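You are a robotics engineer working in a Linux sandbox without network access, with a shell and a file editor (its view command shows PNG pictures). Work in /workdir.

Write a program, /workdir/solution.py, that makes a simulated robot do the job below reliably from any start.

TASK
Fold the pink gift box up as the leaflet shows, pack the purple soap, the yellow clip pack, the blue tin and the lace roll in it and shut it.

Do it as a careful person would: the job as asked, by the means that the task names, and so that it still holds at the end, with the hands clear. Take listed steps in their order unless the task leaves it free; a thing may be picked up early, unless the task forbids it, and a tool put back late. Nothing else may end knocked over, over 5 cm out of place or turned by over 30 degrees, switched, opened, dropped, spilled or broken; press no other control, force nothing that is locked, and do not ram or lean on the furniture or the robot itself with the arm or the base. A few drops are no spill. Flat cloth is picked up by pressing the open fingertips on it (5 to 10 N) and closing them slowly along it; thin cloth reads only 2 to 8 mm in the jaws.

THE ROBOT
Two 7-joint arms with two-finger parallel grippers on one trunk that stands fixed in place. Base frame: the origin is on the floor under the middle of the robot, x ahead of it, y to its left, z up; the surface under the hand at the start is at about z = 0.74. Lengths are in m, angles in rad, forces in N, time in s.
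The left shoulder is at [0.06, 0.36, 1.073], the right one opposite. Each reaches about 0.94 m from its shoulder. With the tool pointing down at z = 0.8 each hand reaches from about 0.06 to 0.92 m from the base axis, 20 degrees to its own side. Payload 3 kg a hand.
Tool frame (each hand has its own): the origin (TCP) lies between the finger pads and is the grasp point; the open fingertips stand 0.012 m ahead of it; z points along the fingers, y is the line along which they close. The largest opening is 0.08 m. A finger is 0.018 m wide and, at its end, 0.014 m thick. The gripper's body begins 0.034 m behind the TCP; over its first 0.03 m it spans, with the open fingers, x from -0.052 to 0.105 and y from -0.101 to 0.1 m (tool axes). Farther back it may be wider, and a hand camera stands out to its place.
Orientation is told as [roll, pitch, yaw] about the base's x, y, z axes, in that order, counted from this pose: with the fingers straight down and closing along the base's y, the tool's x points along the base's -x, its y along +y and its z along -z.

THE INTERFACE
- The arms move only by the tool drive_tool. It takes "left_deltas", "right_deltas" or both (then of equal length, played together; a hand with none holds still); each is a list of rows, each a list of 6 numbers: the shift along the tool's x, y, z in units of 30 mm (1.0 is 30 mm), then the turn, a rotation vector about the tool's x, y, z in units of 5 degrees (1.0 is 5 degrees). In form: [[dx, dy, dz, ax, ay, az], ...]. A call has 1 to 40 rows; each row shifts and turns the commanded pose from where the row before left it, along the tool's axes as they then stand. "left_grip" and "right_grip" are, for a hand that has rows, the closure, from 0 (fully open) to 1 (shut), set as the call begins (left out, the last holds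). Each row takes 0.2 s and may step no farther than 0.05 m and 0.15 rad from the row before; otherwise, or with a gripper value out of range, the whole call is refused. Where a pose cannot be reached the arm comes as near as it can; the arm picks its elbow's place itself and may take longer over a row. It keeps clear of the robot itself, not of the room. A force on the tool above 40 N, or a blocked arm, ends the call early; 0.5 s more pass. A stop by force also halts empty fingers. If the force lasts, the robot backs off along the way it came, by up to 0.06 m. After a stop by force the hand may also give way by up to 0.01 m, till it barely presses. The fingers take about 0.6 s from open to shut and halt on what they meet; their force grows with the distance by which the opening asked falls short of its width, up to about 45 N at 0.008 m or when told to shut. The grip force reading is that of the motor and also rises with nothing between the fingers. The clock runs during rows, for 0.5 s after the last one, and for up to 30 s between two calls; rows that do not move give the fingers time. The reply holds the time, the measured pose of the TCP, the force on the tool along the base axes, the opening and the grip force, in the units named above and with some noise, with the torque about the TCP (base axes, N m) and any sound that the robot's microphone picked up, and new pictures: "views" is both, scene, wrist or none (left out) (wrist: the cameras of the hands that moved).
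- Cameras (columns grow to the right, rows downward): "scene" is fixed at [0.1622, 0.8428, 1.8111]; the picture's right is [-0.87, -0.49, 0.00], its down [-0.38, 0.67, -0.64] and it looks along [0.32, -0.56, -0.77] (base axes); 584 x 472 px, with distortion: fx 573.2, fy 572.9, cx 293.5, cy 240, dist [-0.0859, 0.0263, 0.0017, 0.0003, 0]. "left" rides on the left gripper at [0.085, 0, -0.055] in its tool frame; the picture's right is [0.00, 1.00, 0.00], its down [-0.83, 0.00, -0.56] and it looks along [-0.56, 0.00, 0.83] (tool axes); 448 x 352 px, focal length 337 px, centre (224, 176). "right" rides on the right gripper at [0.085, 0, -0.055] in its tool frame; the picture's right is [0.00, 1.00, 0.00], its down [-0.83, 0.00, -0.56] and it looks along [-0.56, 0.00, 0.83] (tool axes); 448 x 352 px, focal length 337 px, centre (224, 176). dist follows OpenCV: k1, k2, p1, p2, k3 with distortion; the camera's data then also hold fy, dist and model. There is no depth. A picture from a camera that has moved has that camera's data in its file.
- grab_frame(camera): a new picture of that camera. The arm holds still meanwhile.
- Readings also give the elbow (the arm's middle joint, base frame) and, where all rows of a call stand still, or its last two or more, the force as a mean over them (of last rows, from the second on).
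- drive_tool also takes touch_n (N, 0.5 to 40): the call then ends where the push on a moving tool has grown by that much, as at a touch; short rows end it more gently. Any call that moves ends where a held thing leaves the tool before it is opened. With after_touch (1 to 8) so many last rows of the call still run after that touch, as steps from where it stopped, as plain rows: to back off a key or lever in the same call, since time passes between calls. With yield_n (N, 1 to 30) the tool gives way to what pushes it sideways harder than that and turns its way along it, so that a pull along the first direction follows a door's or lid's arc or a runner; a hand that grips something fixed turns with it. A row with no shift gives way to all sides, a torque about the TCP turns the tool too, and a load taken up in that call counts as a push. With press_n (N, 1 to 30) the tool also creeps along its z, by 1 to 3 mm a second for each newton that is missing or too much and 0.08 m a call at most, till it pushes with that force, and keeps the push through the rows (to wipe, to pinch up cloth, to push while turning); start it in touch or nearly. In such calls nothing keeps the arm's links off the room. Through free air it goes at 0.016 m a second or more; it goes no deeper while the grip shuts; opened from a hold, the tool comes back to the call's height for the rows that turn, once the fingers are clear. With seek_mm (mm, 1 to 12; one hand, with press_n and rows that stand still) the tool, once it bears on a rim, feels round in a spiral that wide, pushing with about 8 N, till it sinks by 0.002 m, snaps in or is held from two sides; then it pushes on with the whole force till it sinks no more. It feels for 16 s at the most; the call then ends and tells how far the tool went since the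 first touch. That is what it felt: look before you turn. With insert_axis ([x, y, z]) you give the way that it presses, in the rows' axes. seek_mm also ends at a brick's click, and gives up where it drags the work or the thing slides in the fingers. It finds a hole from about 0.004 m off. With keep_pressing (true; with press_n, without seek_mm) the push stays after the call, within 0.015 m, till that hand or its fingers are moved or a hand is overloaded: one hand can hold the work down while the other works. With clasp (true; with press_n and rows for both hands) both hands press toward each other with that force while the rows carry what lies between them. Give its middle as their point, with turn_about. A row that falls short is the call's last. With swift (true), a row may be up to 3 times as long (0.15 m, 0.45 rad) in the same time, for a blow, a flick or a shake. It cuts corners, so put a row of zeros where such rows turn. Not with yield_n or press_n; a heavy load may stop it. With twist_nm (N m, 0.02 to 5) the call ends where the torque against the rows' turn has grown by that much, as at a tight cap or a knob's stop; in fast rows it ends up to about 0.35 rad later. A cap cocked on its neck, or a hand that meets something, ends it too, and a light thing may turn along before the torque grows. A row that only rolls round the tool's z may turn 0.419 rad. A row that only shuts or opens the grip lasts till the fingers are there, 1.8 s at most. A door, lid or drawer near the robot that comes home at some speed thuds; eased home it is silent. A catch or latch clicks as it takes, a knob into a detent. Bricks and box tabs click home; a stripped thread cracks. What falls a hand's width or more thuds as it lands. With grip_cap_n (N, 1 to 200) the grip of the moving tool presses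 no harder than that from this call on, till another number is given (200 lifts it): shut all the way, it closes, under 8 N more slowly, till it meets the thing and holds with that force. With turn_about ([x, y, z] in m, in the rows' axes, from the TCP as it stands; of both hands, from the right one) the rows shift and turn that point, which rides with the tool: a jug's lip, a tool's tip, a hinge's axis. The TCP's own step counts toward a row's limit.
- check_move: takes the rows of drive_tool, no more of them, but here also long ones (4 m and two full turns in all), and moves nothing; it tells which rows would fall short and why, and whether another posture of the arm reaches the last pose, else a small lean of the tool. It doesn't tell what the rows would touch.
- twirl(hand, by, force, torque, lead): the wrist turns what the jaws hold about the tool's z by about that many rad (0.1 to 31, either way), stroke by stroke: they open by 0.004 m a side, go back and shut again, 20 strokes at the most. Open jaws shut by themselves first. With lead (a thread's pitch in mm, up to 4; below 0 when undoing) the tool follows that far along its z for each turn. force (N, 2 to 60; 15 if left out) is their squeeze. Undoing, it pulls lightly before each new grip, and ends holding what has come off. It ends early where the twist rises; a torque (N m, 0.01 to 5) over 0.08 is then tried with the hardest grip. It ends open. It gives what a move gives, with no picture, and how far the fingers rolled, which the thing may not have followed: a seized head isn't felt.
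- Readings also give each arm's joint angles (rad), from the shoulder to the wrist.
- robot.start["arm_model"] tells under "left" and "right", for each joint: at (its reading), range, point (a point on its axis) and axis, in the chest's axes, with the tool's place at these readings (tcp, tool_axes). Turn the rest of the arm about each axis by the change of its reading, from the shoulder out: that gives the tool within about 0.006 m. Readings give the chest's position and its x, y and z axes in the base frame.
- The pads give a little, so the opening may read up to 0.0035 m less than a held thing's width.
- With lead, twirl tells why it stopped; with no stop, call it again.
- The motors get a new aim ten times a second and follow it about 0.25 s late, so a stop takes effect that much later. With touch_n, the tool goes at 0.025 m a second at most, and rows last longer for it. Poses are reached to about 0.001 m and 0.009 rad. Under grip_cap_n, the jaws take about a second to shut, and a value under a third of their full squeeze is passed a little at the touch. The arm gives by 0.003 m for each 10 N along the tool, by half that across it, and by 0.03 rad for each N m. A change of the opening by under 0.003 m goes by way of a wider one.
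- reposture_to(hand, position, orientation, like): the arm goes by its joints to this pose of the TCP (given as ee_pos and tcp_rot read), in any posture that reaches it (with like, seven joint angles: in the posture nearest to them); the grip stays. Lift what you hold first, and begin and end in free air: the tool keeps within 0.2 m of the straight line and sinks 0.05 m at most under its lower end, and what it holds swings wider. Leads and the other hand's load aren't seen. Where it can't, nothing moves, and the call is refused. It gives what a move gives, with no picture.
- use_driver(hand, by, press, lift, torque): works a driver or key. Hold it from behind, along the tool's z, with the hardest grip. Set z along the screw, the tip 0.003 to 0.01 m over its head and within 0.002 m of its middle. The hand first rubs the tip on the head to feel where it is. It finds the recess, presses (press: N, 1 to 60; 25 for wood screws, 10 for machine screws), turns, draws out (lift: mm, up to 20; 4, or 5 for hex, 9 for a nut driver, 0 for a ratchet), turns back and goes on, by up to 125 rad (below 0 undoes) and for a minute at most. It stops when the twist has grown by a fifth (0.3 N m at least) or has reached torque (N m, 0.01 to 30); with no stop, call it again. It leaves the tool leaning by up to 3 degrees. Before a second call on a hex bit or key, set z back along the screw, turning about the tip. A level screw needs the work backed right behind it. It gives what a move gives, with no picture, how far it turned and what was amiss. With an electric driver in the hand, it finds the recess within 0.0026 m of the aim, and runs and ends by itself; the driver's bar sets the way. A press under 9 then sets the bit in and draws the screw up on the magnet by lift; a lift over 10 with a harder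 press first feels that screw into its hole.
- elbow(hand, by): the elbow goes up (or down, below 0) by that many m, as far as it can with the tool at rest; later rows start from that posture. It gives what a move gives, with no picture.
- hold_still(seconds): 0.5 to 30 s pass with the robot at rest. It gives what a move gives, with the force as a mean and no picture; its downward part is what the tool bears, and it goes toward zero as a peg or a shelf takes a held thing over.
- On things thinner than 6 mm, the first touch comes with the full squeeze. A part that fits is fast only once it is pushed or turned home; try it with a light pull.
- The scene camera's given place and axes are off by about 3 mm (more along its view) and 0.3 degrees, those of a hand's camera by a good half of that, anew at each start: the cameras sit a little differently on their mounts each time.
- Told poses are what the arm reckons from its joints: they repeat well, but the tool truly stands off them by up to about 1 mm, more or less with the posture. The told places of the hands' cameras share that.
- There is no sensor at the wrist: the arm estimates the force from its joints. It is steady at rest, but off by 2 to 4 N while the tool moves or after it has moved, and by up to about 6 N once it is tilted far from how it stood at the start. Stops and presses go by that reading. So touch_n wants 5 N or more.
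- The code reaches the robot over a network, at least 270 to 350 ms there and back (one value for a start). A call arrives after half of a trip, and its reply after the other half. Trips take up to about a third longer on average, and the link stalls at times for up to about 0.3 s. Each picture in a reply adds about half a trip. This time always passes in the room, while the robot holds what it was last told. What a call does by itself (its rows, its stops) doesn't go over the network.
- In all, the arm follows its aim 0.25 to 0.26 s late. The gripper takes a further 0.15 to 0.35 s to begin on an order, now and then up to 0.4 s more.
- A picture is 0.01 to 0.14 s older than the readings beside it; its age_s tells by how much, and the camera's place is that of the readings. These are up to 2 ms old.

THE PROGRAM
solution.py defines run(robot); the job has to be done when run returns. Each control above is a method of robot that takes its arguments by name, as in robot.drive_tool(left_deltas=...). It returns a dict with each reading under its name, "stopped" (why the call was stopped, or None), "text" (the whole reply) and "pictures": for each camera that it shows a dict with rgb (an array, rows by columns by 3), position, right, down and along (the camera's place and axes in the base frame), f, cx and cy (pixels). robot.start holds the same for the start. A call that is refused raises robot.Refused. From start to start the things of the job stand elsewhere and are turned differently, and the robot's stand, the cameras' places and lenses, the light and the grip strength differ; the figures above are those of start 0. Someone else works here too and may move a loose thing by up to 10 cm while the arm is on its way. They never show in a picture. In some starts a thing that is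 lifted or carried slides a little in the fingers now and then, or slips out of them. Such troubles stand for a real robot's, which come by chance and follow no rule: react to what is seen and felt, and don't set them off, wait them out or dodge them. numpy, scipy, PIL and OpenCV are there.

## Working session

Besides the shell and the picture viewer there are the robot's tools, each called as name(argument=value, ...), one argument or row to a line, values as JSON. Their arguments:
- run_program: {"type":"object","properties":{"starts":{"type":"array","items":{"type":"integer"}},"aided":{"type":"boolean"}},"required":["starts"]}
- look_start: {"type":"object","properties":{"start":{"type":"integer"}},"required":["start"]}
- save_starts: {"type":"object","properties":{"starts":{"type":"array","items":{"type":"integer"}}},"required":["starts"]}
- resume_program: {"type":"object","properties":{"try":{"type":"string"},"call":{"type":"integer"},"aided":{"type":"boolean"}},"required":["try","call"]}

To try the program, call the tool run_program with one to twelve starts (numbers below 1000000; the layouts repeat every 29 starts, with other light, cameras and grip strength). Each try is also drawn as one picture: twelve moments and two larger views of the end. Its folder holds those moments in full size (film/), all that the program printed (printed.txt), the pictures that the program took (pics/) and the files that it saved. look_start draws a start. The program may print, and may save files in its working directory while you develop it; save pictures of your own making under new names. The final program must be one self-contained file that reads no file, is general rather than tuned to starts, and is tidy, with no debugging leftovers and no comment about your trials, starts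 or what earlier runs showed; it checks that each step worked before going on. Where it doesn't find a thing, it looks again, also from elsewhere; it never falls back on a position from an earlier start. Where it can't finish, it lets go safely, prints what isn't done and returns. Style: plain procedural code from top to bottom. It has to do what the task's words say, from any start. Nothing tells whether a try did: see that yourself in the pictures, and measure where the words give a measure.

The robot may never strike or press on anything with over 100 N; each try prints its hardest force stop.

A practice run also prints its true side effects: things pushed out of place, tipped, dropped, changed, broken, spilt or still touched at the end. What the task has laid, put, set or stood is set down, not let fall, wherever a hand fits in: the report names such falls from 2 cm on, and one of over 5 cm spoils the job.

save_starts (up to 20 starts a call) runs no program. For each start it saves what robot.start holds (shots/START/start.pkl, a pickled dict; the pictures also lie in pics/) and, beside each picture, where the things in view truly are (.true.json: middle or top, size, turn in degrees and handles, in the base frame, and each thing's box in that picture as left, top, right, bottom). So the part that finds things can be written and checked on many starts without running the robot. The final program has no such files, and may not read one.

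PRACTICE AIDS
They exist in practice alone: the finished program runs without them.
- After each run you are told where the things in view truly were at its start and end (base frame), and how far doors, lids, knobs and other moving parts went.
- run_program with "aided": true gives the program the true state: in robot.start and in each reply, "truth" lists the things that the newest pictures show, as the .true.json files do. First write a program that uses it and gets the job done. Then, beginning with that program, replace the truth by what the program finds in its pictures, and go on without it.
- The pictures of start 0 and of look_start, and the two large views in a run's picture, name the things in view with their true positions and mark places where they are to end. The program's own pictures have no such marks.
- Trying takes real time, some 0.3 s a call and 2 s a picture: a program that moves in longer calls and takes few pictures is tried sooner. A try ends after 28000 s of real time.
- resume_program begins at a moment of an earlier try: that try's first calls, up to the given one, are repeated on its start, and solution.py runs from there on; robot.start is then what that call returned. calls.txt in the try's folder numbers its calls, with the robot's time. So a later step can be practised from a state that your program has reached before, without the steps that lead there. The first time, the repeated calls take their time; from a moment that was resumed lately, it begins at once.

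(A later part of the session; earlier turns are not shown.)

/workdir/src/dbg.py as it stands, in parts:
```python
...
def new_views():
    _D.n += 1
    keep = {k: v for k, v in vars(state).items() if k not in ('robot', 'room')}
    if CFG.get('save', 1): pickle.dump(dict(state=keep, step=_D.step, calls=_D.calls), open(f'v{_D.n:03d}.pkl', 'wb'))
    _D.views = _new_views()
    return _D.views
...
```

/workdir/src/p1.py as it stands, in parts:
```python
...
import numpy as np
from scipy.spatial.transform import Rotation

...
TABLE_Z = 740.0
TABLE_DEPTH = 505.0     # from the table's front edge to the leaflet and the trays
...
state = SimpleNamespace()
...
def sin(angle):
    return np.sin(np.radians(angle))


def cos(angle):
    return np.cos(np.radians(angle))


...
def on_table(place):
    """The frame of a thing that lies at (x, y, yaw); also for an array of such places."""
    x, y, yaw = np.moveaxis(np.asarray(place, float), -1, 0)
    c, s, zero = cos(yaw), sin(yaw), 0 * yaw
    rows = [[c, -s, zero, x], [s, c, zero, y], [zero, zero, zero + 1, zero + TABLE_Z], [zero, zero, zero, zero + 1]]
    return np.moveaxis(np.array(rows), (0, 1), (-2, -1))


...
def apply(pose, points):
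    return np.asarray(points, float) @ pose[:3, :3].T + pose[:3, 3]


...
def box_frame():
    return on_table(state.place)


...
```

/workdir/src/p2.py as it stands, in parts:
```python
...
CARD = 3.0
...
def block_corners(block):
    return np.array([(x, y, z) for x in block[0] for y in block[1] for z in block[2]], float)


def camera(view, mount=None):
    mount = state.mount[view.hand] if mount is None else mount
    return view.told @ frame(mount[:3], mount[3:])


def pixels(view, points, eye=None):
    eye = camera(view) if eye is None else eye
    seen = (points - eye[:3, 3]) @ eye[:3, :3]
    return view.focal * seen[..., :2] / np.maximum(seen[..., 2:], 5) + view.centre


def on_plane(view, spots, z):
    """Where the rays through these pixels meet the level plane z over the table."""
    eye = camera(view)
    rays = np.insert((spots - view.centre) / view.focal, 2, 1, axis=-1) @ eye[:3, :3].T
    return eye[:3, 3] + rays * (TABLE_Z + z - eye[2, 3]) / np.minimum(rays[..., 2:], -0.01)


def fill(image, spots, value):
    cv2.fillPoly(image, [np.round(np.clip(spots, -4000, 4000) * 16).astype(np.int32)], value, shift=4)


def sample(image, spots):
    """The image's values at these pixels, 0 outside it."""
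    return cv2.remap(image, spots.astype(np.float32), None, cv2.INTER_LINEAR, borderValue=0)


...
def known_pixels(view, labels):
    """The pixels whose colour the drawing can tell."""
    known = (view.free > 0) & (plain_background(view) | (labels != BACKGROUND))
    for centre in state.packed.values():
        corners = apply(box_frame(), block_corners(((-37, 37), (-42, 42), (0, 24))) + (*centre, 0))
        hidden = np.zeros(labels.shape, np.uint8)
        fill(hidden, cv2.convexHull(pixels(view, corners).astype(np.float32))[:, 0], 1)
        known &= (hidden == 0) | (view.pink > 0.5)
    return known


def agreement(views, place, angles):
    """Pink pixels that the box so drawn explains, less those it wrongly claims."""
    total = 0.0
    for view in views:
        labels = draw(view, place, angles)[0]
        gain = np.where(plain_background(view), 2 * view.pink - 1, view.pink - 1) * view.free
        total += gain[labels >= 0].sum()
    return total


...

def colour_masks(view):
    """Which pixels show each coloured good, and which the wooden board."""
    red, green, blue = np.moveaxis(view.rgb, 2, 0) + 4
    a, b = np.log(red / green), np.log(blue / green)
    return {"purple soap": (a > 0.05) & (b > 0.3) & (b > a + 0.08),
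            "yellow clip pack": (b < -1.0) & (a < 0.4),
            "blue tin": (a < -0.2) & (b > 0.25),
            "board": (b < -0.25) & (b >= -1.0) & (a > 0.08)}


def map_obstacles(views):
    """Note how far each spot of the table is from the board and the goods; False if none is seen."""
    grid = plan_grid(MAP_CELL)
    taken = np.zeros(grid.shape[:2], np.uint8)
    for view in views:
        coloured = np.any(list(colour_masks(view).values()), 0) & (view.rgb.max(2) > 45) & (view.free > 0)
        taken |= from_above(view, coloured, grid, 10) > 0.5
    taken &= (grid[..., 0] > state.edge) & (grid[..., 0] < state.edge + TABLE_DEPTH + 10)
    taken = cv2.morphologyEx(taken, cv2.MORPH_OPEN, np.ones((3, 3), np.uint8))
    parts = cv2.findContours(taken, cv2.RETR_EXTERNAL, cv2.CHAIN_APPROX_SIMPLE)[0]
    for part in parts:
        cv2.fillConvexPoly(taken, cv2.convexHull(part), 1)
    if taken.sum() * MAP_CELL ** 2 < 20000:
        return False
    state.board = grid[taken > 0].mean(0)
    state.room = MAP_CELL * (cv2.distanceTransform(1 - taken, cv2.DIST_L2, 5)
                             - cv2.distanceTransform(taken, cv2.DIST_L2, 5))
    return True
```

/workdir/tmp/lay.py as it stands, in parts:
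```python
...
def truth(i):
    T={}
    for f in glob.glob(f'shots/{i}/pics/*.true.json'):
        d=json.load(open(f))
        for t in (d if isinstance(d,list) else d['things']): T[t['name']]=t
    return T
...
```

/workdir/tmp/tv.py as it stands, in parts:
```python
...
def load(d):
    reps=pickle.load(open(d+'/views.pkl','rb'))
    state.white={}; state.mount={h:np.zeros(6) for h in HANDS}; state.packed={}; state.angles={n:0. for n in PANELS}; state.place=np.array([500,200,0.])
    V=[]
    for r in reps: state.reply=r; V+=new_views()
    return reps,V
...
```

run_program(
  starts=[6,7,14,20],
  aided=true,
)

```text
start 6: the program ran to its end; ended at 31 s after 6 calls; force stops 0; side effects: none; picture: runs/069_start6/film.png
truly, at the start (base frame, m): pink gift box middle [0.417, 0.019, 0.741], turned -61.0 degrees; purple soap middle [0.442, -0.229, 0.757], turned -53.0 degrees; pink gift box inside top [0.418, 0.02, 0.743], turned -61.0 degrees; yellow clip pack middle [0.493, -0.296, 0.756], turned -53.0 degrees; blue tin middle [0.42, -0.351, 0.757], turned -53.0 degrees; lace roll middle [0.369, -0.283, 0.757], turned -53.0 degrees; pink gift box right back ear middle [0.552, -0.039, 0.741], turned to 0.0 degrees (shut 90.0, open 0.0); pink gift box right lid wing middle [0.625, 0.013, 0.741], turned to 0.0 degrees (shut 90.0, open 0.0); board of goods middle [0.433, -0.288, 0.744], turned -53.0 degrees; pink gift box right side middle [0.472, -0.083, 0.741], turned to 0.0 degrees (shut 90.0, open 0.0); pink gift box lid middle [0.572, 0.104, 0.741], turned to -0.0 degrees (shut 90.0, open 0.0); pink gift box back wall middle [0.497, 0.063, 0.741], turned to -0.0 degrees (shut 90.0, open 0.0); box leaflet middle [0.873, 0.019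, 0.873], turned -93.0 degrees; pink gift box lid flap middle [0.644, 0.143, 0.741], turned to 0.0 degrees (shut 90.0, open 0.0); pink gift box right front ear middle [0.391, -0.127, 0.741], turned to -0.0 degrees (shut 90.0, open 0.0); pink gift box left lid wing middle [0.525, 0.198, 0.741], turned to 0.0 degrees (shut 90.0, open 0.0)
truly, at the end (base frame, m): pink gift box middle [0.417, 0.019, 0.741], turned -61.0 degrees; purple soap middle [0.442, -0.229, 0.757], turned -53.0 degrees; pink gift box inside top [0.418, 0.02, 0.743], turned -61.0 degrees; yellow clip pack middle [0.493, -0.296, 0.756], turned -53.0 degrees; blue tin middle [0.42, -0.351, 0.757], turned -53.0 degrees; lace roll middle [0.369, -0.283, 0.757], turned -53.0 degrees; board of goods middle [0.433, -0.288, 0.744], turned -53.0 degrees; pink gift box inner wall middle [0.288, -0.051, 0.741], turned to -0.0 degrees (shut 90.0, open 0.0); pink gift box wall top middle [0.312, -0.038, 0.741], turned to -0.0 degrees (shut 90.0, open 0.0); pink gift box front wall middle [0.337, -0.024, 0.741], turned to -0.0 degrees (shut 90.0, open 0.0); pink gift box back wall middle [0.497, 0.063, 0.741], turned to -0.0 degrees (shut 90.0, open 0.0); pink gift box left front ear middle [0.28, 0.077, 0.741], turned to -0.0 degrees (shut 90.0, open 0.0); pink gift box right lid wing middle [0.625, 0.013, 0.741], turned to 0.0 degrees (shut 90.0, open 0.0); pink gift box left side middle [0.361, 0.121, 0.741], turned to 0.0 degrees (shut 90.0, open 0.0); pink gift box left lid wing middle [0.525, 0.198, 0.741], turned to 0.0 degrees (shut 90.0, open 0.0)
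truly, parts that move: pink gift box right back ear turns from 90 (shut) to 0 (open) degrees: 0 at the start, 0 to 0 on the way, 0 at the end; pink gift box right lid wing turns from 90 (shut) to 0 (open) degrees: 0 at the start, 0 to 0 on the way, 0 at the end; pink gift box right side turns from 90 (shut) to 0 (open) degrees: 0 at the start, 0 to 0 on the way, 0 at the end; pink gift box lid turns from 90 (shut) to 0 (open) degrees: -0 at the start, -0 to -0 on the way, -0 at the end; pink gift box back wall turns from 90 (shut) to 0 (open) degrees: -0 at the start, -0 to -0 on the way, -0 at the end; pink gift box lid flap turns from 90 (shut) to 0 (open) degrees: 0 at the start, 0 to 0 on the way, 0 at the end; pink gift box right front ear turns from 90 (shut) to 0 (open) degrees: -0 at the start, -0 to -0 on the way, -0 at the end; pink gift box left lid wing turns from 90 (shut) to 0 (open) degrees: 0 at the start, 0 to 0 on the way, 0 at the end
survey (call 0, real 0)
  edge 252.0 v3 c3 t=14 at[416,20,-61] mm=0.000 err[-1.2,1.0,-0.4]

start 7: the program ran to its end; ended at 30 s after 6 calls; force stops 0; side effects: none; picture: runs/069_start7/film.png
truly, at the start (base frame, m): pink gift box middle [0.581, 0.207, 0.741], turned 1.0 degrees; purple soap middle [0.559, -0.118, 0.757], turned 61.0 degrees; pink gift box inside top [0.581, 0.209, 0.743], turned 1.0 degrees; yellow clip pack middle [0.6, -0.045, 0.756], turned 61.0 degrees; blue tin middle [0.68, -0.09, 0.757], turned 61.0 degrees; lace roll middle [0.639, -0.163, 0.757], turned 61.0 degrees; board of goods middle [0.617, -0.103, 0.744], turned 61.0 degrees; pink gift box left side middle [0.464, 0.205, 0.741], turned to 0.0 degrees (shut 90.0, open 0.0); pink gift box left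 back ear middle [0.463, 0.296, 0.741], turned to 0.0 degrees (shut 90.0, open 0.0); pink gift box left front ear middle [0.466, 0.113, 0.741], turned to -0.0 degrees (shut 90.0, open 0.0); pink gift box back wall middle [0.579, 0.298, 0.741], turned to -0.0 degrees (shut 90.0, open 0.0); pink gift box front wall middle [0.582, 0.116, 0.741], turned to -0.0 degrees (shut 90.0, open 0.0); pink gift box left lid wing middle [0.473, 0.386, 0.741], turned to 0.0 degrees (shut 90.0, open 0.0); pink gift box wall top middle [0.582, 0.088, 0.741], turned to -0.0 degrees (shut 90.0, open 0.0); pink gift box inner wall middle [0.583, 0.06, 0.741], turned to -0.0 degrees (shut 90.0, open 0.0); pink gift box lid middle [0.578, 0.384, 0.741], turned to -0.0 degrees (shut 90.0, open 0.0)
truly, at the end (base frame, m): pink gift box middle [0.581, 0.207, 0.741], turned 1.0 degrees; purple soap middle [0.559, -0.118, 0.757], turned 61.0 degrees; pink gift box inside top [0.581, 0.209, 0.743], turned 1.0 degrees; yellow clip pack middle [0.6, -0.045, 0.756], turned 61.0 degrees; blue tin middle [0.68, -0.09, 0.757], turned 61.0 degrees; lace roll middle [0.639, -0.163, 0.757], turned 61.0 degrees; board of goods middle [0.617, -0.103, 0.744], turned 61.0 degrees; pink gift box inner wall middle [0.583, 0.06, 0.741], turned to -0.0 degrees (shut 90.0, open 0.0); pink gift box wall top middle [0.582, 0.088, 0.741], turned to -0.0 degrees (shut 90.0, open 0.0); pink gift box lid flap middle [0.577, 0.466, 0.741], turned to 0.0 degrees (shut 90.0, open 0.0); pink gift box front wall middle [0.582, 0.116, 0.741], turned to -0.0 degrees (shut 90.0, open 0.0); pink gift box right front ear middle [0.698, 0.116, 0.741], turned to -0.0 degrees (shut 90.0, open 0.0); pink gift box left lid wing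 middle [0.473, 0.386, 0.741], turned to 0.0 degrees (shut 90.0, open 0.0); pink gift box lid middle [0.578, 0.384, 0.741], turned to -0.0 degrees (shut 90.0, open 0.0); pink gift box left front ear middle [0.466, 0.113, 0.741], turned to -0.0 degrees (shut 90.0, open 0.0); pink gift box left back ear middle [0.463, 0.296, 0.741], turned to 0.0 degrees (shut 90.0, open 0.0)
truly, parts that move: pink gift box left side turns from 90 (shut) to 0 (open) degrees: 0 at the start, 0 to 0 on the way, 0 at the end; pink gift box left back ear turns from 90 (shut) to 0 (open) degrees: 0 at the start, 0 to 0 on the way, 0 at the end; pink gift box left front ear turns from 90 (shut) to 0 (open) degrees: -0 at the start, -0 to -0 on the way, -0 at the end; pink gift box back wall turns from 90 (shut) to 0 (open) degrees: -0 at the start, -0 to -0 on the way, -0 at the end; pink gift box front wall turns from 90 (shut) to 0 (open) degrees: -0 at the start, -0 to -0 on the way, -0 at the end; pink gift box left lid wing turns from 90 (shut) to 0 (open) degrees: 0 at the start, 0 to 0 on the way, 0 at the end; pink gift box wall top turns from 90 (shut) to 0 (open) degrees: -0 at the start, -0 to -0 on the way, -0 at the end; pink gift box inner wall turns from 90 (shut) to 0 (open) degrees: -0 at the start, -0 to -0 on the way, -0 at the end
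survey (call 0, real 0)
  edge 398.0 v3 c3 t=15 at[580,207,1] mm=0.000 err[-1.0,-0.1,-0.2]

start 14: the program ran to its end; ended at 31 s after 6 calls; force stops 0; side effects: none; picture: runs/069_start14/film.png
truly, at the start (base frame, m): pink gift box middle [0.483, 0.289, 0.741], turned 13.0 degrees; purple soap middle [0.627, -0.072, 0.757], turned 70.0 degrees; pink gift box inside top [0.483, 0.29, 0.743], turned 13.0 degrees; yellow clip pack middle [0.656, 0.007, 0.756], turned 70.0 degrees; blue tin middle [0.741, -0.025, 0.757], turned 70.0 degrees; lace roll middle [0.712, -0.104, 0.757], turned 70.0 degrees; pink gift box right back ear middle [0.577, 0.403, 0.741], turned to 0.0 degrees (shut 90.0, open 0.0); pink gift box back wall middle [0.463, 0.378, 0.741], turned to -0.0 degrees (shut 90.0, open 0.0); pink gift box right side middle [0.597, 0.314, 0.741], turned to 0.0 degrees (shut 90.0, open 0.0); pink gift box right lid wing middle [0.547, 0.488, 0.741], turned to 0.0 degrees (shut 90.0, open 0.0); pink gift box lid middle [0.445, 0.462, 0.741], turned to -0.0 degrees (shut 90.0, open 0.0); pink gift box right front ear middle [0.617, 0.224, 0.741], turned to -0.0 degrees (shut 90.0, open 0.0); pink gift box front wall middle [0.503, 0.2, 0.741], turned to -0.0 degrees (shut 90.0, open 0.0); pink gift box wall top middle [0.509, 0.172, 0.741], turned to -0.0 degrees (shut 90.0, open 0.0); pink gift box left back ear middle [0.35, 0.352, 0.741], turned to 0.0 degrees (shut 90.0, open 0.0); pink gift box left side middle [0.37, 0.263, 0.741], turned to 0.0 degrees (shut 90.0, open 0.0)
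truly, at the end (base frame, m): pink gift box middle [0.483, 0.289, 0.741], turned 13.0 degrees; purple soap middle [0.627, -0.072, 0.757], turned 70.0 degrees; pink gift box inside top [0.483, 0.29, 0.743], turned 13.0 degrees; yellow clip pack middle [0.656, 0.007, 0.756], turned 70.0 degrees; blue tin middle [0.741, -0.025, 0.757], turned 70.0 degrees; lace roll middle [0.712, -0.104, 0.757], turned 70.0 degrees; board of goods middle [0.682, -0.048, 0.744], turned 70.0 degrees; green shorts middle [0.946, -0.088, 0.777], its own corners (two of the hem, then the upper outer ends) [[0.908, -0.064, 0.741], [0.927, -0.15, 0.742], [0.977, -0.112, 0.742], [0.992, -0.063, 0.741]], the middle of its top edge [1.038, -0.082, 0.746], 24% lying open; pink gift box lid flap middle [0.427, 0.541, 0.741], turned to 0.0 degrees (shut 90.0, open 0.0); pink gift box lid middle [0.445, 0.462, 0.741], turned to -0.0 degrees (shut 90.0, open 0.0); pink gift box right lid wing middle [0.547, 0.488, 0.741], turned to 0.0 degrees (shut 90.0, open 0.0); pink gift box left lid wing middle [0.341, 0.442, 0.741], turned to 0.0 degrees (shut 90.0, open 0.0); small blue lace top middle [0.944, -0.276, 0.772], its own corners (two of the hem, then the upper outer ends) [[0.865, -0.283, 0.746], [0.879, -0.232, 0.741], [0.95, -0.196, 0.781], [1.021, -0.282, 0.741]], the middle of its top edge [0.957, -0.234, 0.799], 13% lying open; pink gift box back wall middle [0.463, 0.378, 0.741], turned to -0.0 degrees (shut 90.0, open 0.0); pink gift box right back ear middle [0.577, 0.403, 0.741], turned to 0.0 degrees (shut 90.0, open 0.0); pink gift box inner wall middle [0.515, 0.146, 0.741], turned to -0.0 degrees (shut 90.0, open 0.0)
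truly, parts that move: pink gift box right back ear turns from 90 (shut) to 0 (open) degrees: 0 at the start, 0 to 0 on the way, 0 at the end; pink gift box back wall turns from 90 (shut) to 0 (open) degrees: -0 at the start, -0 to -0 on the way, -0 at the end; pink gift box right side turns from 90 (shut) to 0 (open) degrees: 0 at the start, 0 to 0 on the way, 0 at the end; pink gift box right lid wing turns from 90 (shut) to 0 (open) degrees: 0 at the start, 0 to 0 on the way, 0 at the end; pink gift box lid turns from 90 (shut) to 0 (open) degrees: -0 at the start, -0 to -0 on the way, -0 at the end; pink gift box right front ear turns from 90 (shut) to 0 (open) degrees: -0 at the start, -0 to -0 on the way, -0 at the end; pink gift box front wall turns from 90 (shut) to 0 (open) degrees: -0 at the start, -0 to -0 on the way, -0 at the end; pink gift box wall top turns from 90 (shut) to 0 (open) degrees: -0 at the start, -0 to -0 on the way, -0 at the end
survey (call 0, real 0)
  edge 302.0 v3 c3 t=15 at[483,289,13] mm=0.000 err[0.1,-0.2,-0.5]

start 20: the program ran to its end; ended at 38 s after 7 calls; force stops 0; side effects: none; picture: runs/069_start20/film.png
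truly, at the start (base frame, m): pink gift box middle [0.507, 0.323, 0.741], turned 51.0 degrees; purple soap middle [0.521, -0.179, 0.757], turned -161.0 degrees; pink gift box inside top [0.505, 0.324, 0.743], turned 51.0 degrees; yellow clip pack middle [0.442, -0.206, 0.756], turned -161.0 degrees; blue tin middle [0.412, -0.12, 0.757], turned -161.0 degrees; lace roll middle [0.492, -0.093, 0.757], turned -161.0 degrees; pink gift box left side middle [0.433, 0.233, 0.741], turned to 0.0 degrees (shut 90.0, open 0.0); board of goods middle [0.468, -0.152, 0.744], turned -161.0 degrees; pink gift box left front ear middle [0.505, 0.174, 0.741], turned to -0.0 degrees (shut 90.0, open 0.0); pink gift box left back ear middle [0.363, 0.29, 0.741], turned to 0.0 degrees (shut 90.0, open 0.0); pink gift box front wall middle [0.577, 0.265, 0.741], turned to -0.0 degrees (shut 90.0, open 0.0); pink gift box back wall middle [0.436, 0.38, 0.741], turned to -0.0 degrees (shut 90.0, open 0.0); pink gift box wall top middle [0.599, 0.247, 0.741], turned to -0.0 degrees (shut 90.0, open 0.0); pink gift box inner wall middle [0.62, 0.23, 0.741], turned to -0.0 degrees (shut 90.0, open 0.0); pink gift box left lid wing middle [0.301, 0.355, 0.741], turned to 0.0 degrees (shut 90.0, open 0.0); pink gift box lid middle [0.37, 0.435, 0.741], turned to -0.0 degrees (shut 90.0, open 0.0)
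truly, at the end (base frame, m): pink gift box middle [0.507, 0.323, 0.741], turned 51.0 degrees; purple soap middle [0.521, -0.179, 0.757], turned -161.0 degrees; pink gift box inside top [0.505, 0.324, 0.743], turned 51.0 degrees; yellow clip pack middle [0.442, -0.206, 0.756], turned -161.0 degrees; blue tin middle [0.412, -0.12, 0.757], turned -161.0 degrees; lace roll middle [0.492, -0.093, 0.757], turned -161.0 degrees; board of goods middle [0.468, -0.152, 0.744], turned -161.0 degrees; pink gift box right lid wing middle [0.434, 0.518, 0.741], turned to 0.0 degrees (shut 90.0, open 0.0); pink gift box right back ear middle [0.51, 0.47, 0.741], turned to 0.0 degrees (shut 90.0, open 0.0); pink gift box left front ear middle [0.505, 0.174, 0.741], turned to -0.0 degrees (shut 90.0, open 0.0); pink gift box lid middle [0.37, 0.435, 0.741], turned to -0.0 degrees (shut 90.0, open 0.0); pink gift box lid flap middle [0.307, 0.487, 0.741], turned to 0.0 degrees (shut 90.0, open 0.0); pink gift box back wall middle [0.436, 0.38, 0.741], turned to -0.0 degrees (shut 90.0, open 0.0); pink gift box right side middle [0.58, 0.412, 0.741], turned to 0.0 degrees (shut 90.0, open 0.0); pink gift box left side middle [0.433, 0.233, 0.741], turned to 0.0 degrees (shut 90.0, open 0.0); pink gift box left lid wing middle [0.301, 0.355, 0.741], turned to 0.0 degrees (shut 90.0, open 0.0)
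truly, parts that move: pink gift box left side turns from 90 (shut) to 0 (open) degrees: 0 at the start, 0 to 0 on the way, 0 at the end; pink gift box left front ear turns from 90 (shut) to 0 (open) degrees: -0 at the start, -0 to -0 on the way, -0 at the end; pink gift box left back ear turns from 90 (shut) to 0 (open) degrees: 0 at the start, 0 to 0 on the way, 0 at the end; pink gift box front wall turns from 90 (shut) to 0 (open) degrees: -0 at the start, -0 to -0 on the way, -0 at the end; pink gift box back wall turns from 90 (shut) to 0 (open) degrees: -0 at the start, -0 to -0 on the way, -0 at the end; pink gift box wall top turns from 90 (shut) to 0 (open) degrees: -0 at the start, -0 to -0 on the way, -0 at the end; pink gift box inner wall turns from 90 (shut) to 0 (open) degrees: -0 at the start, -0 to -0 on the way, -0 at the end; pink gift box left lid wing turns from 90 (shut) to 0 (open) degrees: 0 at the start, 0 to 0 on the way, 0 at the end
survey (call 0, real 0)
  edge 246.0 v3 c3 t=15 at[507,322,51] mm=0.000 err[-0.4,-1.0,-0.3]
```

```bash
cd /workdir && cat > tmp/gv.py <<'EOF'
import sys,pickle,glob,time,json,os
exec(''.join(open(f'/workdir/src/{p}.py').read() for p in ('p1','p2','p2b','p3') if os.path.exists(f'/workdir/src/{p}.py')))
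np.set_printoptions(precision=1,suppress=True,linewidth=200)
def loadv(d,n):
    c=pickle.load(open(f'{d}/v{n:03d}.pkl','rb')); vars(state).update(c['state']); return new_views()
def mont(ims,cols,path='/workdir/tmp/m1.png',sc=1):
    ims=list(ims)
    while len(ims)%cols: ims.append(ims[0]*0)
    m=np.vstack([np.hstack(ims[i:i+cols]) for i in range(0,len(ims),cols)])
    cv2.imwrite(path,cv2.resize(m,None,fx=sc,fy=sc,interpolation=cv2.INTER_AREA)[:,:,::-1])
def im(v): return np.clip(v.rgb,0,255).astype(np.uint8).copy()
if __name__=='__main__':
    ims=[]
    for d in sorted(glob.glob('runs/069_*')):
        a=loadv(d,4); ims+=[im(v) for v in a]
        ims+=[im(v) for n in (5,6) for v in loadv(d,n) if v.hand=='right']
    mont(ims,4,sc=0.85)
EOF
python3 tmp/gv.py
```

```text
(no output)
```

View /workdir/tmp/m1.png

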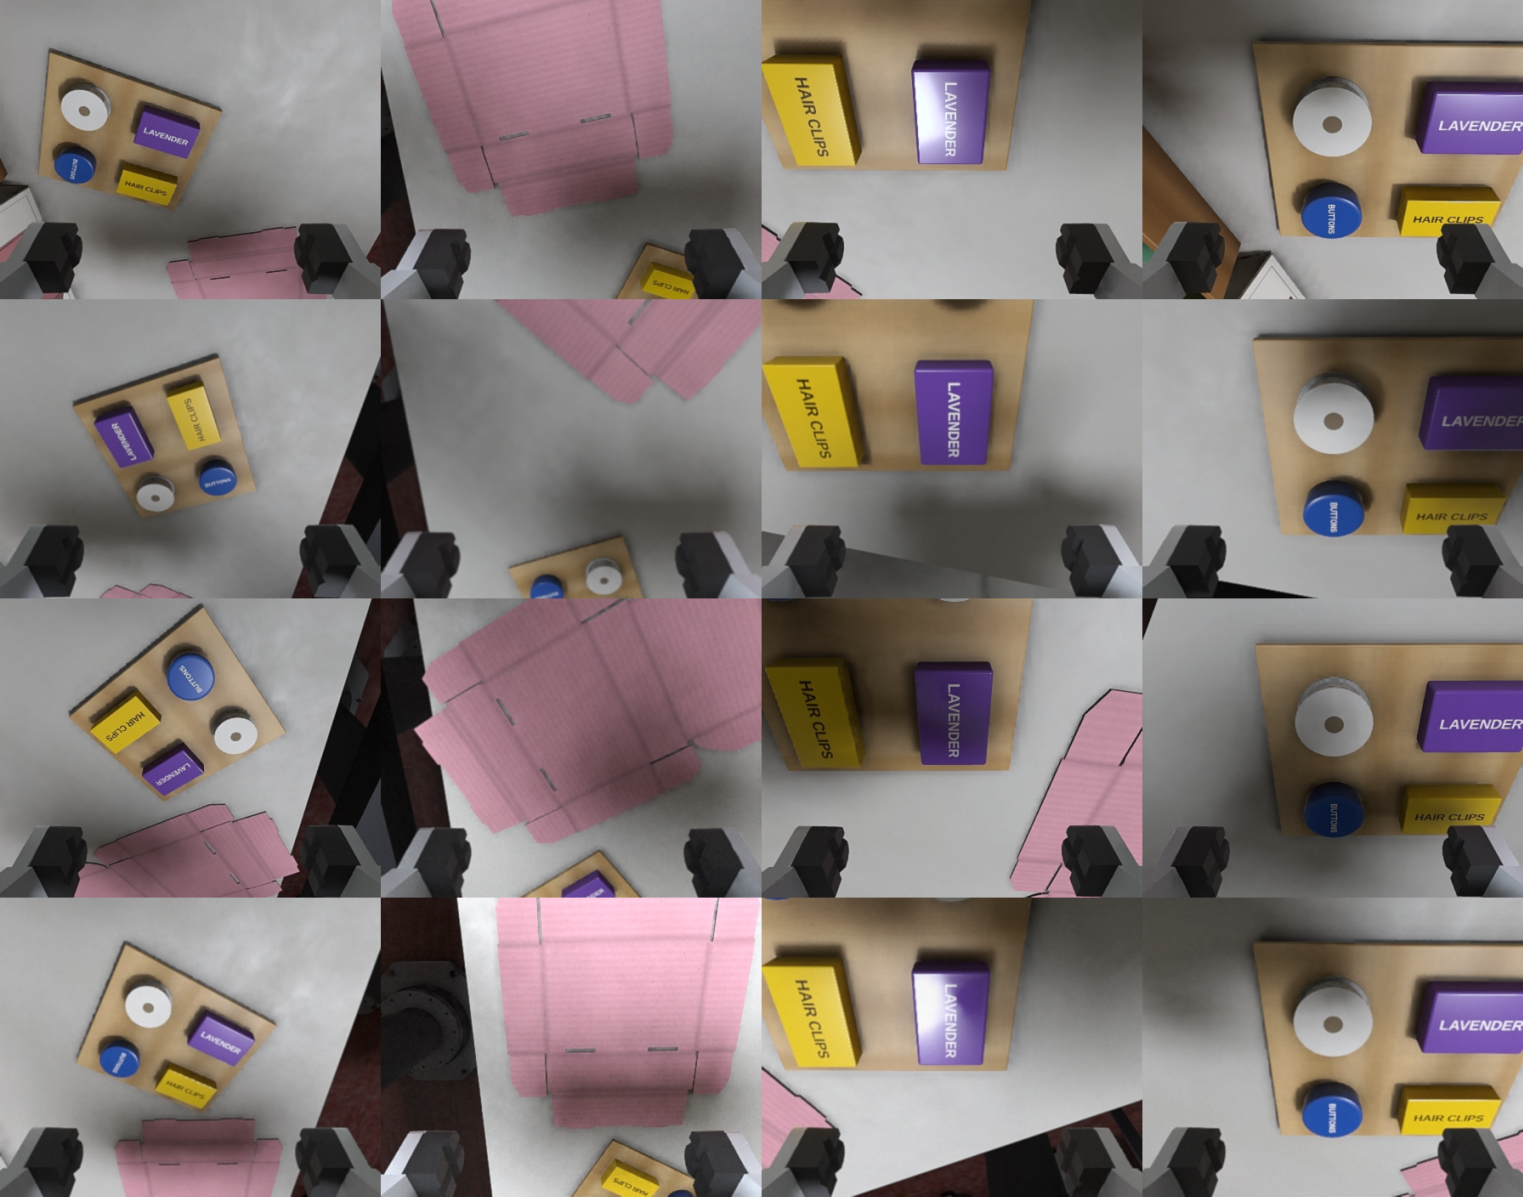

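```bash
cd /workdir && python3 - <<'EOF'
s=open('src/p2.py').read()
a=s.index('    for centre in state.packed.values():'); b=s.index('def agreement')
s=s[:a]+'''    if state.packing:
        corners = apply(box_frame(), block_corners(((-88, 88), (-58, 66), (3, 30))))
        inside = np.zeros(labels.shape, np.uint8)
        fill(inside, cv2.convexHull(pixels(view, corners).astype(np.float32))[:, 0], 1)
        known &= (inside == 0) | (labels < 0) | (view.pink > 0.5)
    return known


'''+s[b:]
a=s.index('def colour_masks'); b=s.index('def map_obstacles')
s=s[:a]+'''# ---------------------------------------------------------------- finding the goods

def good_kind(size, across, drop, slot):
    """Width, length and height; the size that the jaws span; where it is set down and where it ends."""
    return SimpleNamespace(size=size, round=size[0] == size[1], across=across, drop=drop, slot=slot)


GOODS = {"yellow clip pack": good_kind((40, 70, 17), 40, (34, 3), (60, 3)),
         "blue tin": good_kind((48, 48, 18), 48, (-34, -21), (-56, -21)),
         "lace roll": good_kind((48, 48, 18), 48, (-34, 30), (-56, 30)),
         "purple soap": good_kind((44, 66, 18), 66, (4, 5), (4, 5))}
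BOARD_TOP = 8.0
CORE_RADIUS = 5.5


def circle(radius, z, count=24):
    angles = np.arange(count) * 360 / count
    return np.column_stack([radius * cos(angles), radius * sin(angles), np.full(count, z)])


def good_corners(name):
    width, length, height = GOODS[name].size
    if GOODS[name].round:
        return np.vstack([circle(width / 2, 0), circle(width / 2, height)])
    return block_corners(((-width / 2, width / 2), (-length / 2, length / 2), (0, height)))


def hues(view):
    red, green, blue = np.moveaxis(view.rgb, 2, 0) + 4
    return np.log(red / green), np.log(blue / green)


def colour_masks(view):
    """Which pixels show each good's colour and the board's; the lace roll is known by its tan core."""
    a, b = hues(view)
    return {"purple soap": (a > 0.05) & (b > 0.3) & (b > a + 0.08),
            "yellow clip pack": (b < -1.0) & (a < 0.4),
            "blue tin": (a < -0.2) & (b > 0.25),
            "lace roll": (a - b > 0.2) & (b < -0.08),
            "board": (b < -0.25) & (b >= -1.0) & (a > 0.08)}


def share(view, mask, points):
    """The share of these points that the mask covers in the picture."""
    return sample(mask.astype(np.float32), pixels(view, points)[None]).mean()


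def in_box(spot):
    """A spot of the table in the box frame, and whether it is between the walls."""
    u, v, _ = apply(np.linalg.inv(box_frame()), (*spot[:2], TABLE_Z))
    return np.array([u, v]), abs(u) < 90 and abs(v) < 64


def fit_good(view, points, hull, level):
    """The place (x, y, yaw) at which these points of a good span this hull, and the misfit in mm."""
    ways = circle(1, 0)[:, :2].T
    seen = (hull @ ways).max(0) + 0.5

    def errors(place):
        return (pixels(view, apply(on_table(place), points + (0, 0, level))) @ ways).max(0) - seen

    spot = on_plane(view, (hull.min(0) + hull.max(0)) / 2, level + 15)
    best = min((least_squares(errors, (*spot[:2], yaw), loss="soft_l1", max_nfev=15) for yaw in (1, 61, 121)),
               key=lambda result: result.cost)
    return best.x, np.sqrt((best.fun ** 2).mean()) * np.linalg.norm(spot - camera(view)[:3, 3]) / view.focal


def sight(name, view):
    """Where a good lies flat in this picture: its place and the height of what it lies on, or None."""
    masks, (a, b) = colour_masks(view), hues(view)
    height = GOODS[name].size[2]
    points = circle(CORE_RADIUS, height) if name == "lace roll" else good_corners(name)
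    mask = cv2.morphologyEx((masks[name] & (view.rgb.max(2) > 20)).astype(np.uint8), cv2.MORPH_OPEN, np.ones((2, 2)))
    count, parts = cv2.connectedComponents(cv2.dilate(mask, np.ones((5, 5) if name == "lace roll" else (11, 11))))
    clear = cv2.erode(view.free, np.ones((3, 3)), borderValue=0) > 0
    found = []
    for number in range(1, count):
        blob = (parts == number) & (mask > 0)
        if blob.sum() < 30 or not clear[blob].all():
            continue
        hull = cv2.convexHull(np.argwhere(blob)[:, ::-1].astype(np.float32))[:, 0] - 0.5
        spot = on_plane(view, (hull.min(0) + hull.max(0)) / 2, height + 4)
        if not state.edge < spot[0] < state.edge + TABLE_DEPTH + 10:
            continue
        if name == "lace roll" and share(view, np.hypot(a, b) < 0.12, spot + circle(15, 0)) < 0.85:
            continue
        on_board = share(view, masks["board"], spot + circle(38, -height)) > 0.25
        level = CARD if in_box(spot)[1] else BOARD_TOP * on_board
        place, misfit = fit_good(view, points, hull, level)
        if misfit < 2.2:
            found.append((misfit, SimpleNamespace(place=place, level=level)))
    return min(found, key=lambda one: one[0])[1] if found else None


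'''+s[b:]
s=s.replace('''        coloured = np.any(list(colour_masks(view).values()), 0) & (view.rgb.max(2) > 45) & (view.free > 0)
''','''        masks = [mask for name, mask in colour_masks(view).items() if name != "lace roll"]
        coloured = np.any(masks, 0) & (view.rgb.max(2) > 45) & (view.free > 0)
''')
open('src/p2.py','w').write(s)
s=open('src/p1.py').read()
s=s.replace("from scipy.spatial","from scipy.optimize import least_squares\nfrom scipy.spatial")
open('src/p1.py','w').write(s)
EOF
cat > tmp/tg.py <<'EOF'
exec(open('/workdir/tmp/gv.py').read().split("if __name__")[0])
_f=fit_good
def fit_good(*a):
    r=_f(*a); last.append(r[1]); return r
for d in sorted(glob.glob('runs/069_*')):
    T=pickle.load(open(d+'/truth.pkl','rb')); c=pickle.load(open(d+'/v006.pkl','rb'))['state']
    for n in (1,4,5,6):
        V=loadv(d,n); state.mount=c['mount']; state.edge=c['edge']; state.place=c['place']
        v=[v for v in V if v.hand=='right'][0]; out=f'{d[-7:]} {n}'
        for g in GOODS:
            last=[]; t0=time.time(); r=sight(g,v); t=T[g]
            out+=f' | {g.split()[-1]:4s} '+(f"{r.place[0]-t['centre'][0]*1000:4.1f} {r.place[1]-t['centre'][1]*1000:4.1f} {0 if GOODS[g].round else (r.place[2]-t['yaw']+90)%180-90:4.1f} L{r.level:.0f}" if r else 'none')+f' m{min(last+[9]):.1f}'
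        print(out)
EOF
python3 tmp/tg.py
```

```text
start14 1 | pack none m2.5 | tin  none m9.0 | roll none m9.0 | soap none m3.8
start14 4 | pack -0.8  1.2 -0.9 L8 m1.7 | tin  none m4.8 | roll -1.1  0.8  0.0 L8 m0.3 | soap none m2.6
start14 5 | pack none m9.0 | tin  none m9.0 | roll none m9.0 | soap -5.9  1.5 -0.2 L0 m0.8
start14 6 | pack none m9.0 | tin  none m4.5 | roll -0.2  0.7  0.0 L8 m0.2 | soap none m9.0
start20 1 | pack none m9.0 | tin  none m9.0 | roll none m9.0 | soap  0.3  4.8 -1.5 L0 m2.2
start20 4 | pack none m6.8 | tin  none m3.9 | roll none m9.0 | soap none m2.3
start20 5 | pack  0.4 -1.5 -1.4 L8 m1.5 | tin  none m9.0 | roll none m9.0 | soap  0.9 -1.6 -0.3 L8 m1.6
start20 6 | pack none m9.0 | tin  none m4.6 | roll -0.1 -0.5  0.0 L8 m0.4 | soap none m9.0
_start6 1 | pack none m9.0 | tin  -4.1  2.7  0.0 L0 m2.1 | roll -4.1  3.7  0.0 L0 m1.6 | soap none m9.0
_start6 4 | pack -1.3  2.6  0.6 L8 m1.6 | tin  -0.7  6.7  0.0 L0 m2.1 | roll -2.2  6.5  0.0 L0 m0.8 | soap none m3.0
_start6 5 | pack -0.8  1.8 -1.7 L8 m1.8 | tin  none m9.0 | roll none m9.0 | soap  1.5  2.1 -1.0 L8 m2.2
_start6 6 | pack none m9.0 | tin  none m4.7 | roll -0.6  0.1  0.0 L8 m0.1 | soap none m9.0
_start7 1 | pack none m3.3 | tin  none m4.7 | roll none m9.0 | soap none m2.7
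_start7 4 | pack none m2.2 | tin  none m4.5 | roll -0.6  1.6  0.0 L8 m1.0 | soap -1.8  8.7 -1.4 L0 m2.1
_start7 5 | pack none m9.0 | tin  none m9.0 | roll none m9.0 | soap -4.9  2.9 -0.6 L0 m0.5
_start7 6 | pack none m9.0 | tin  none m4.8 | roll  0.3  1.0  0.0 L8 m0.2 | soap none m9.0
```

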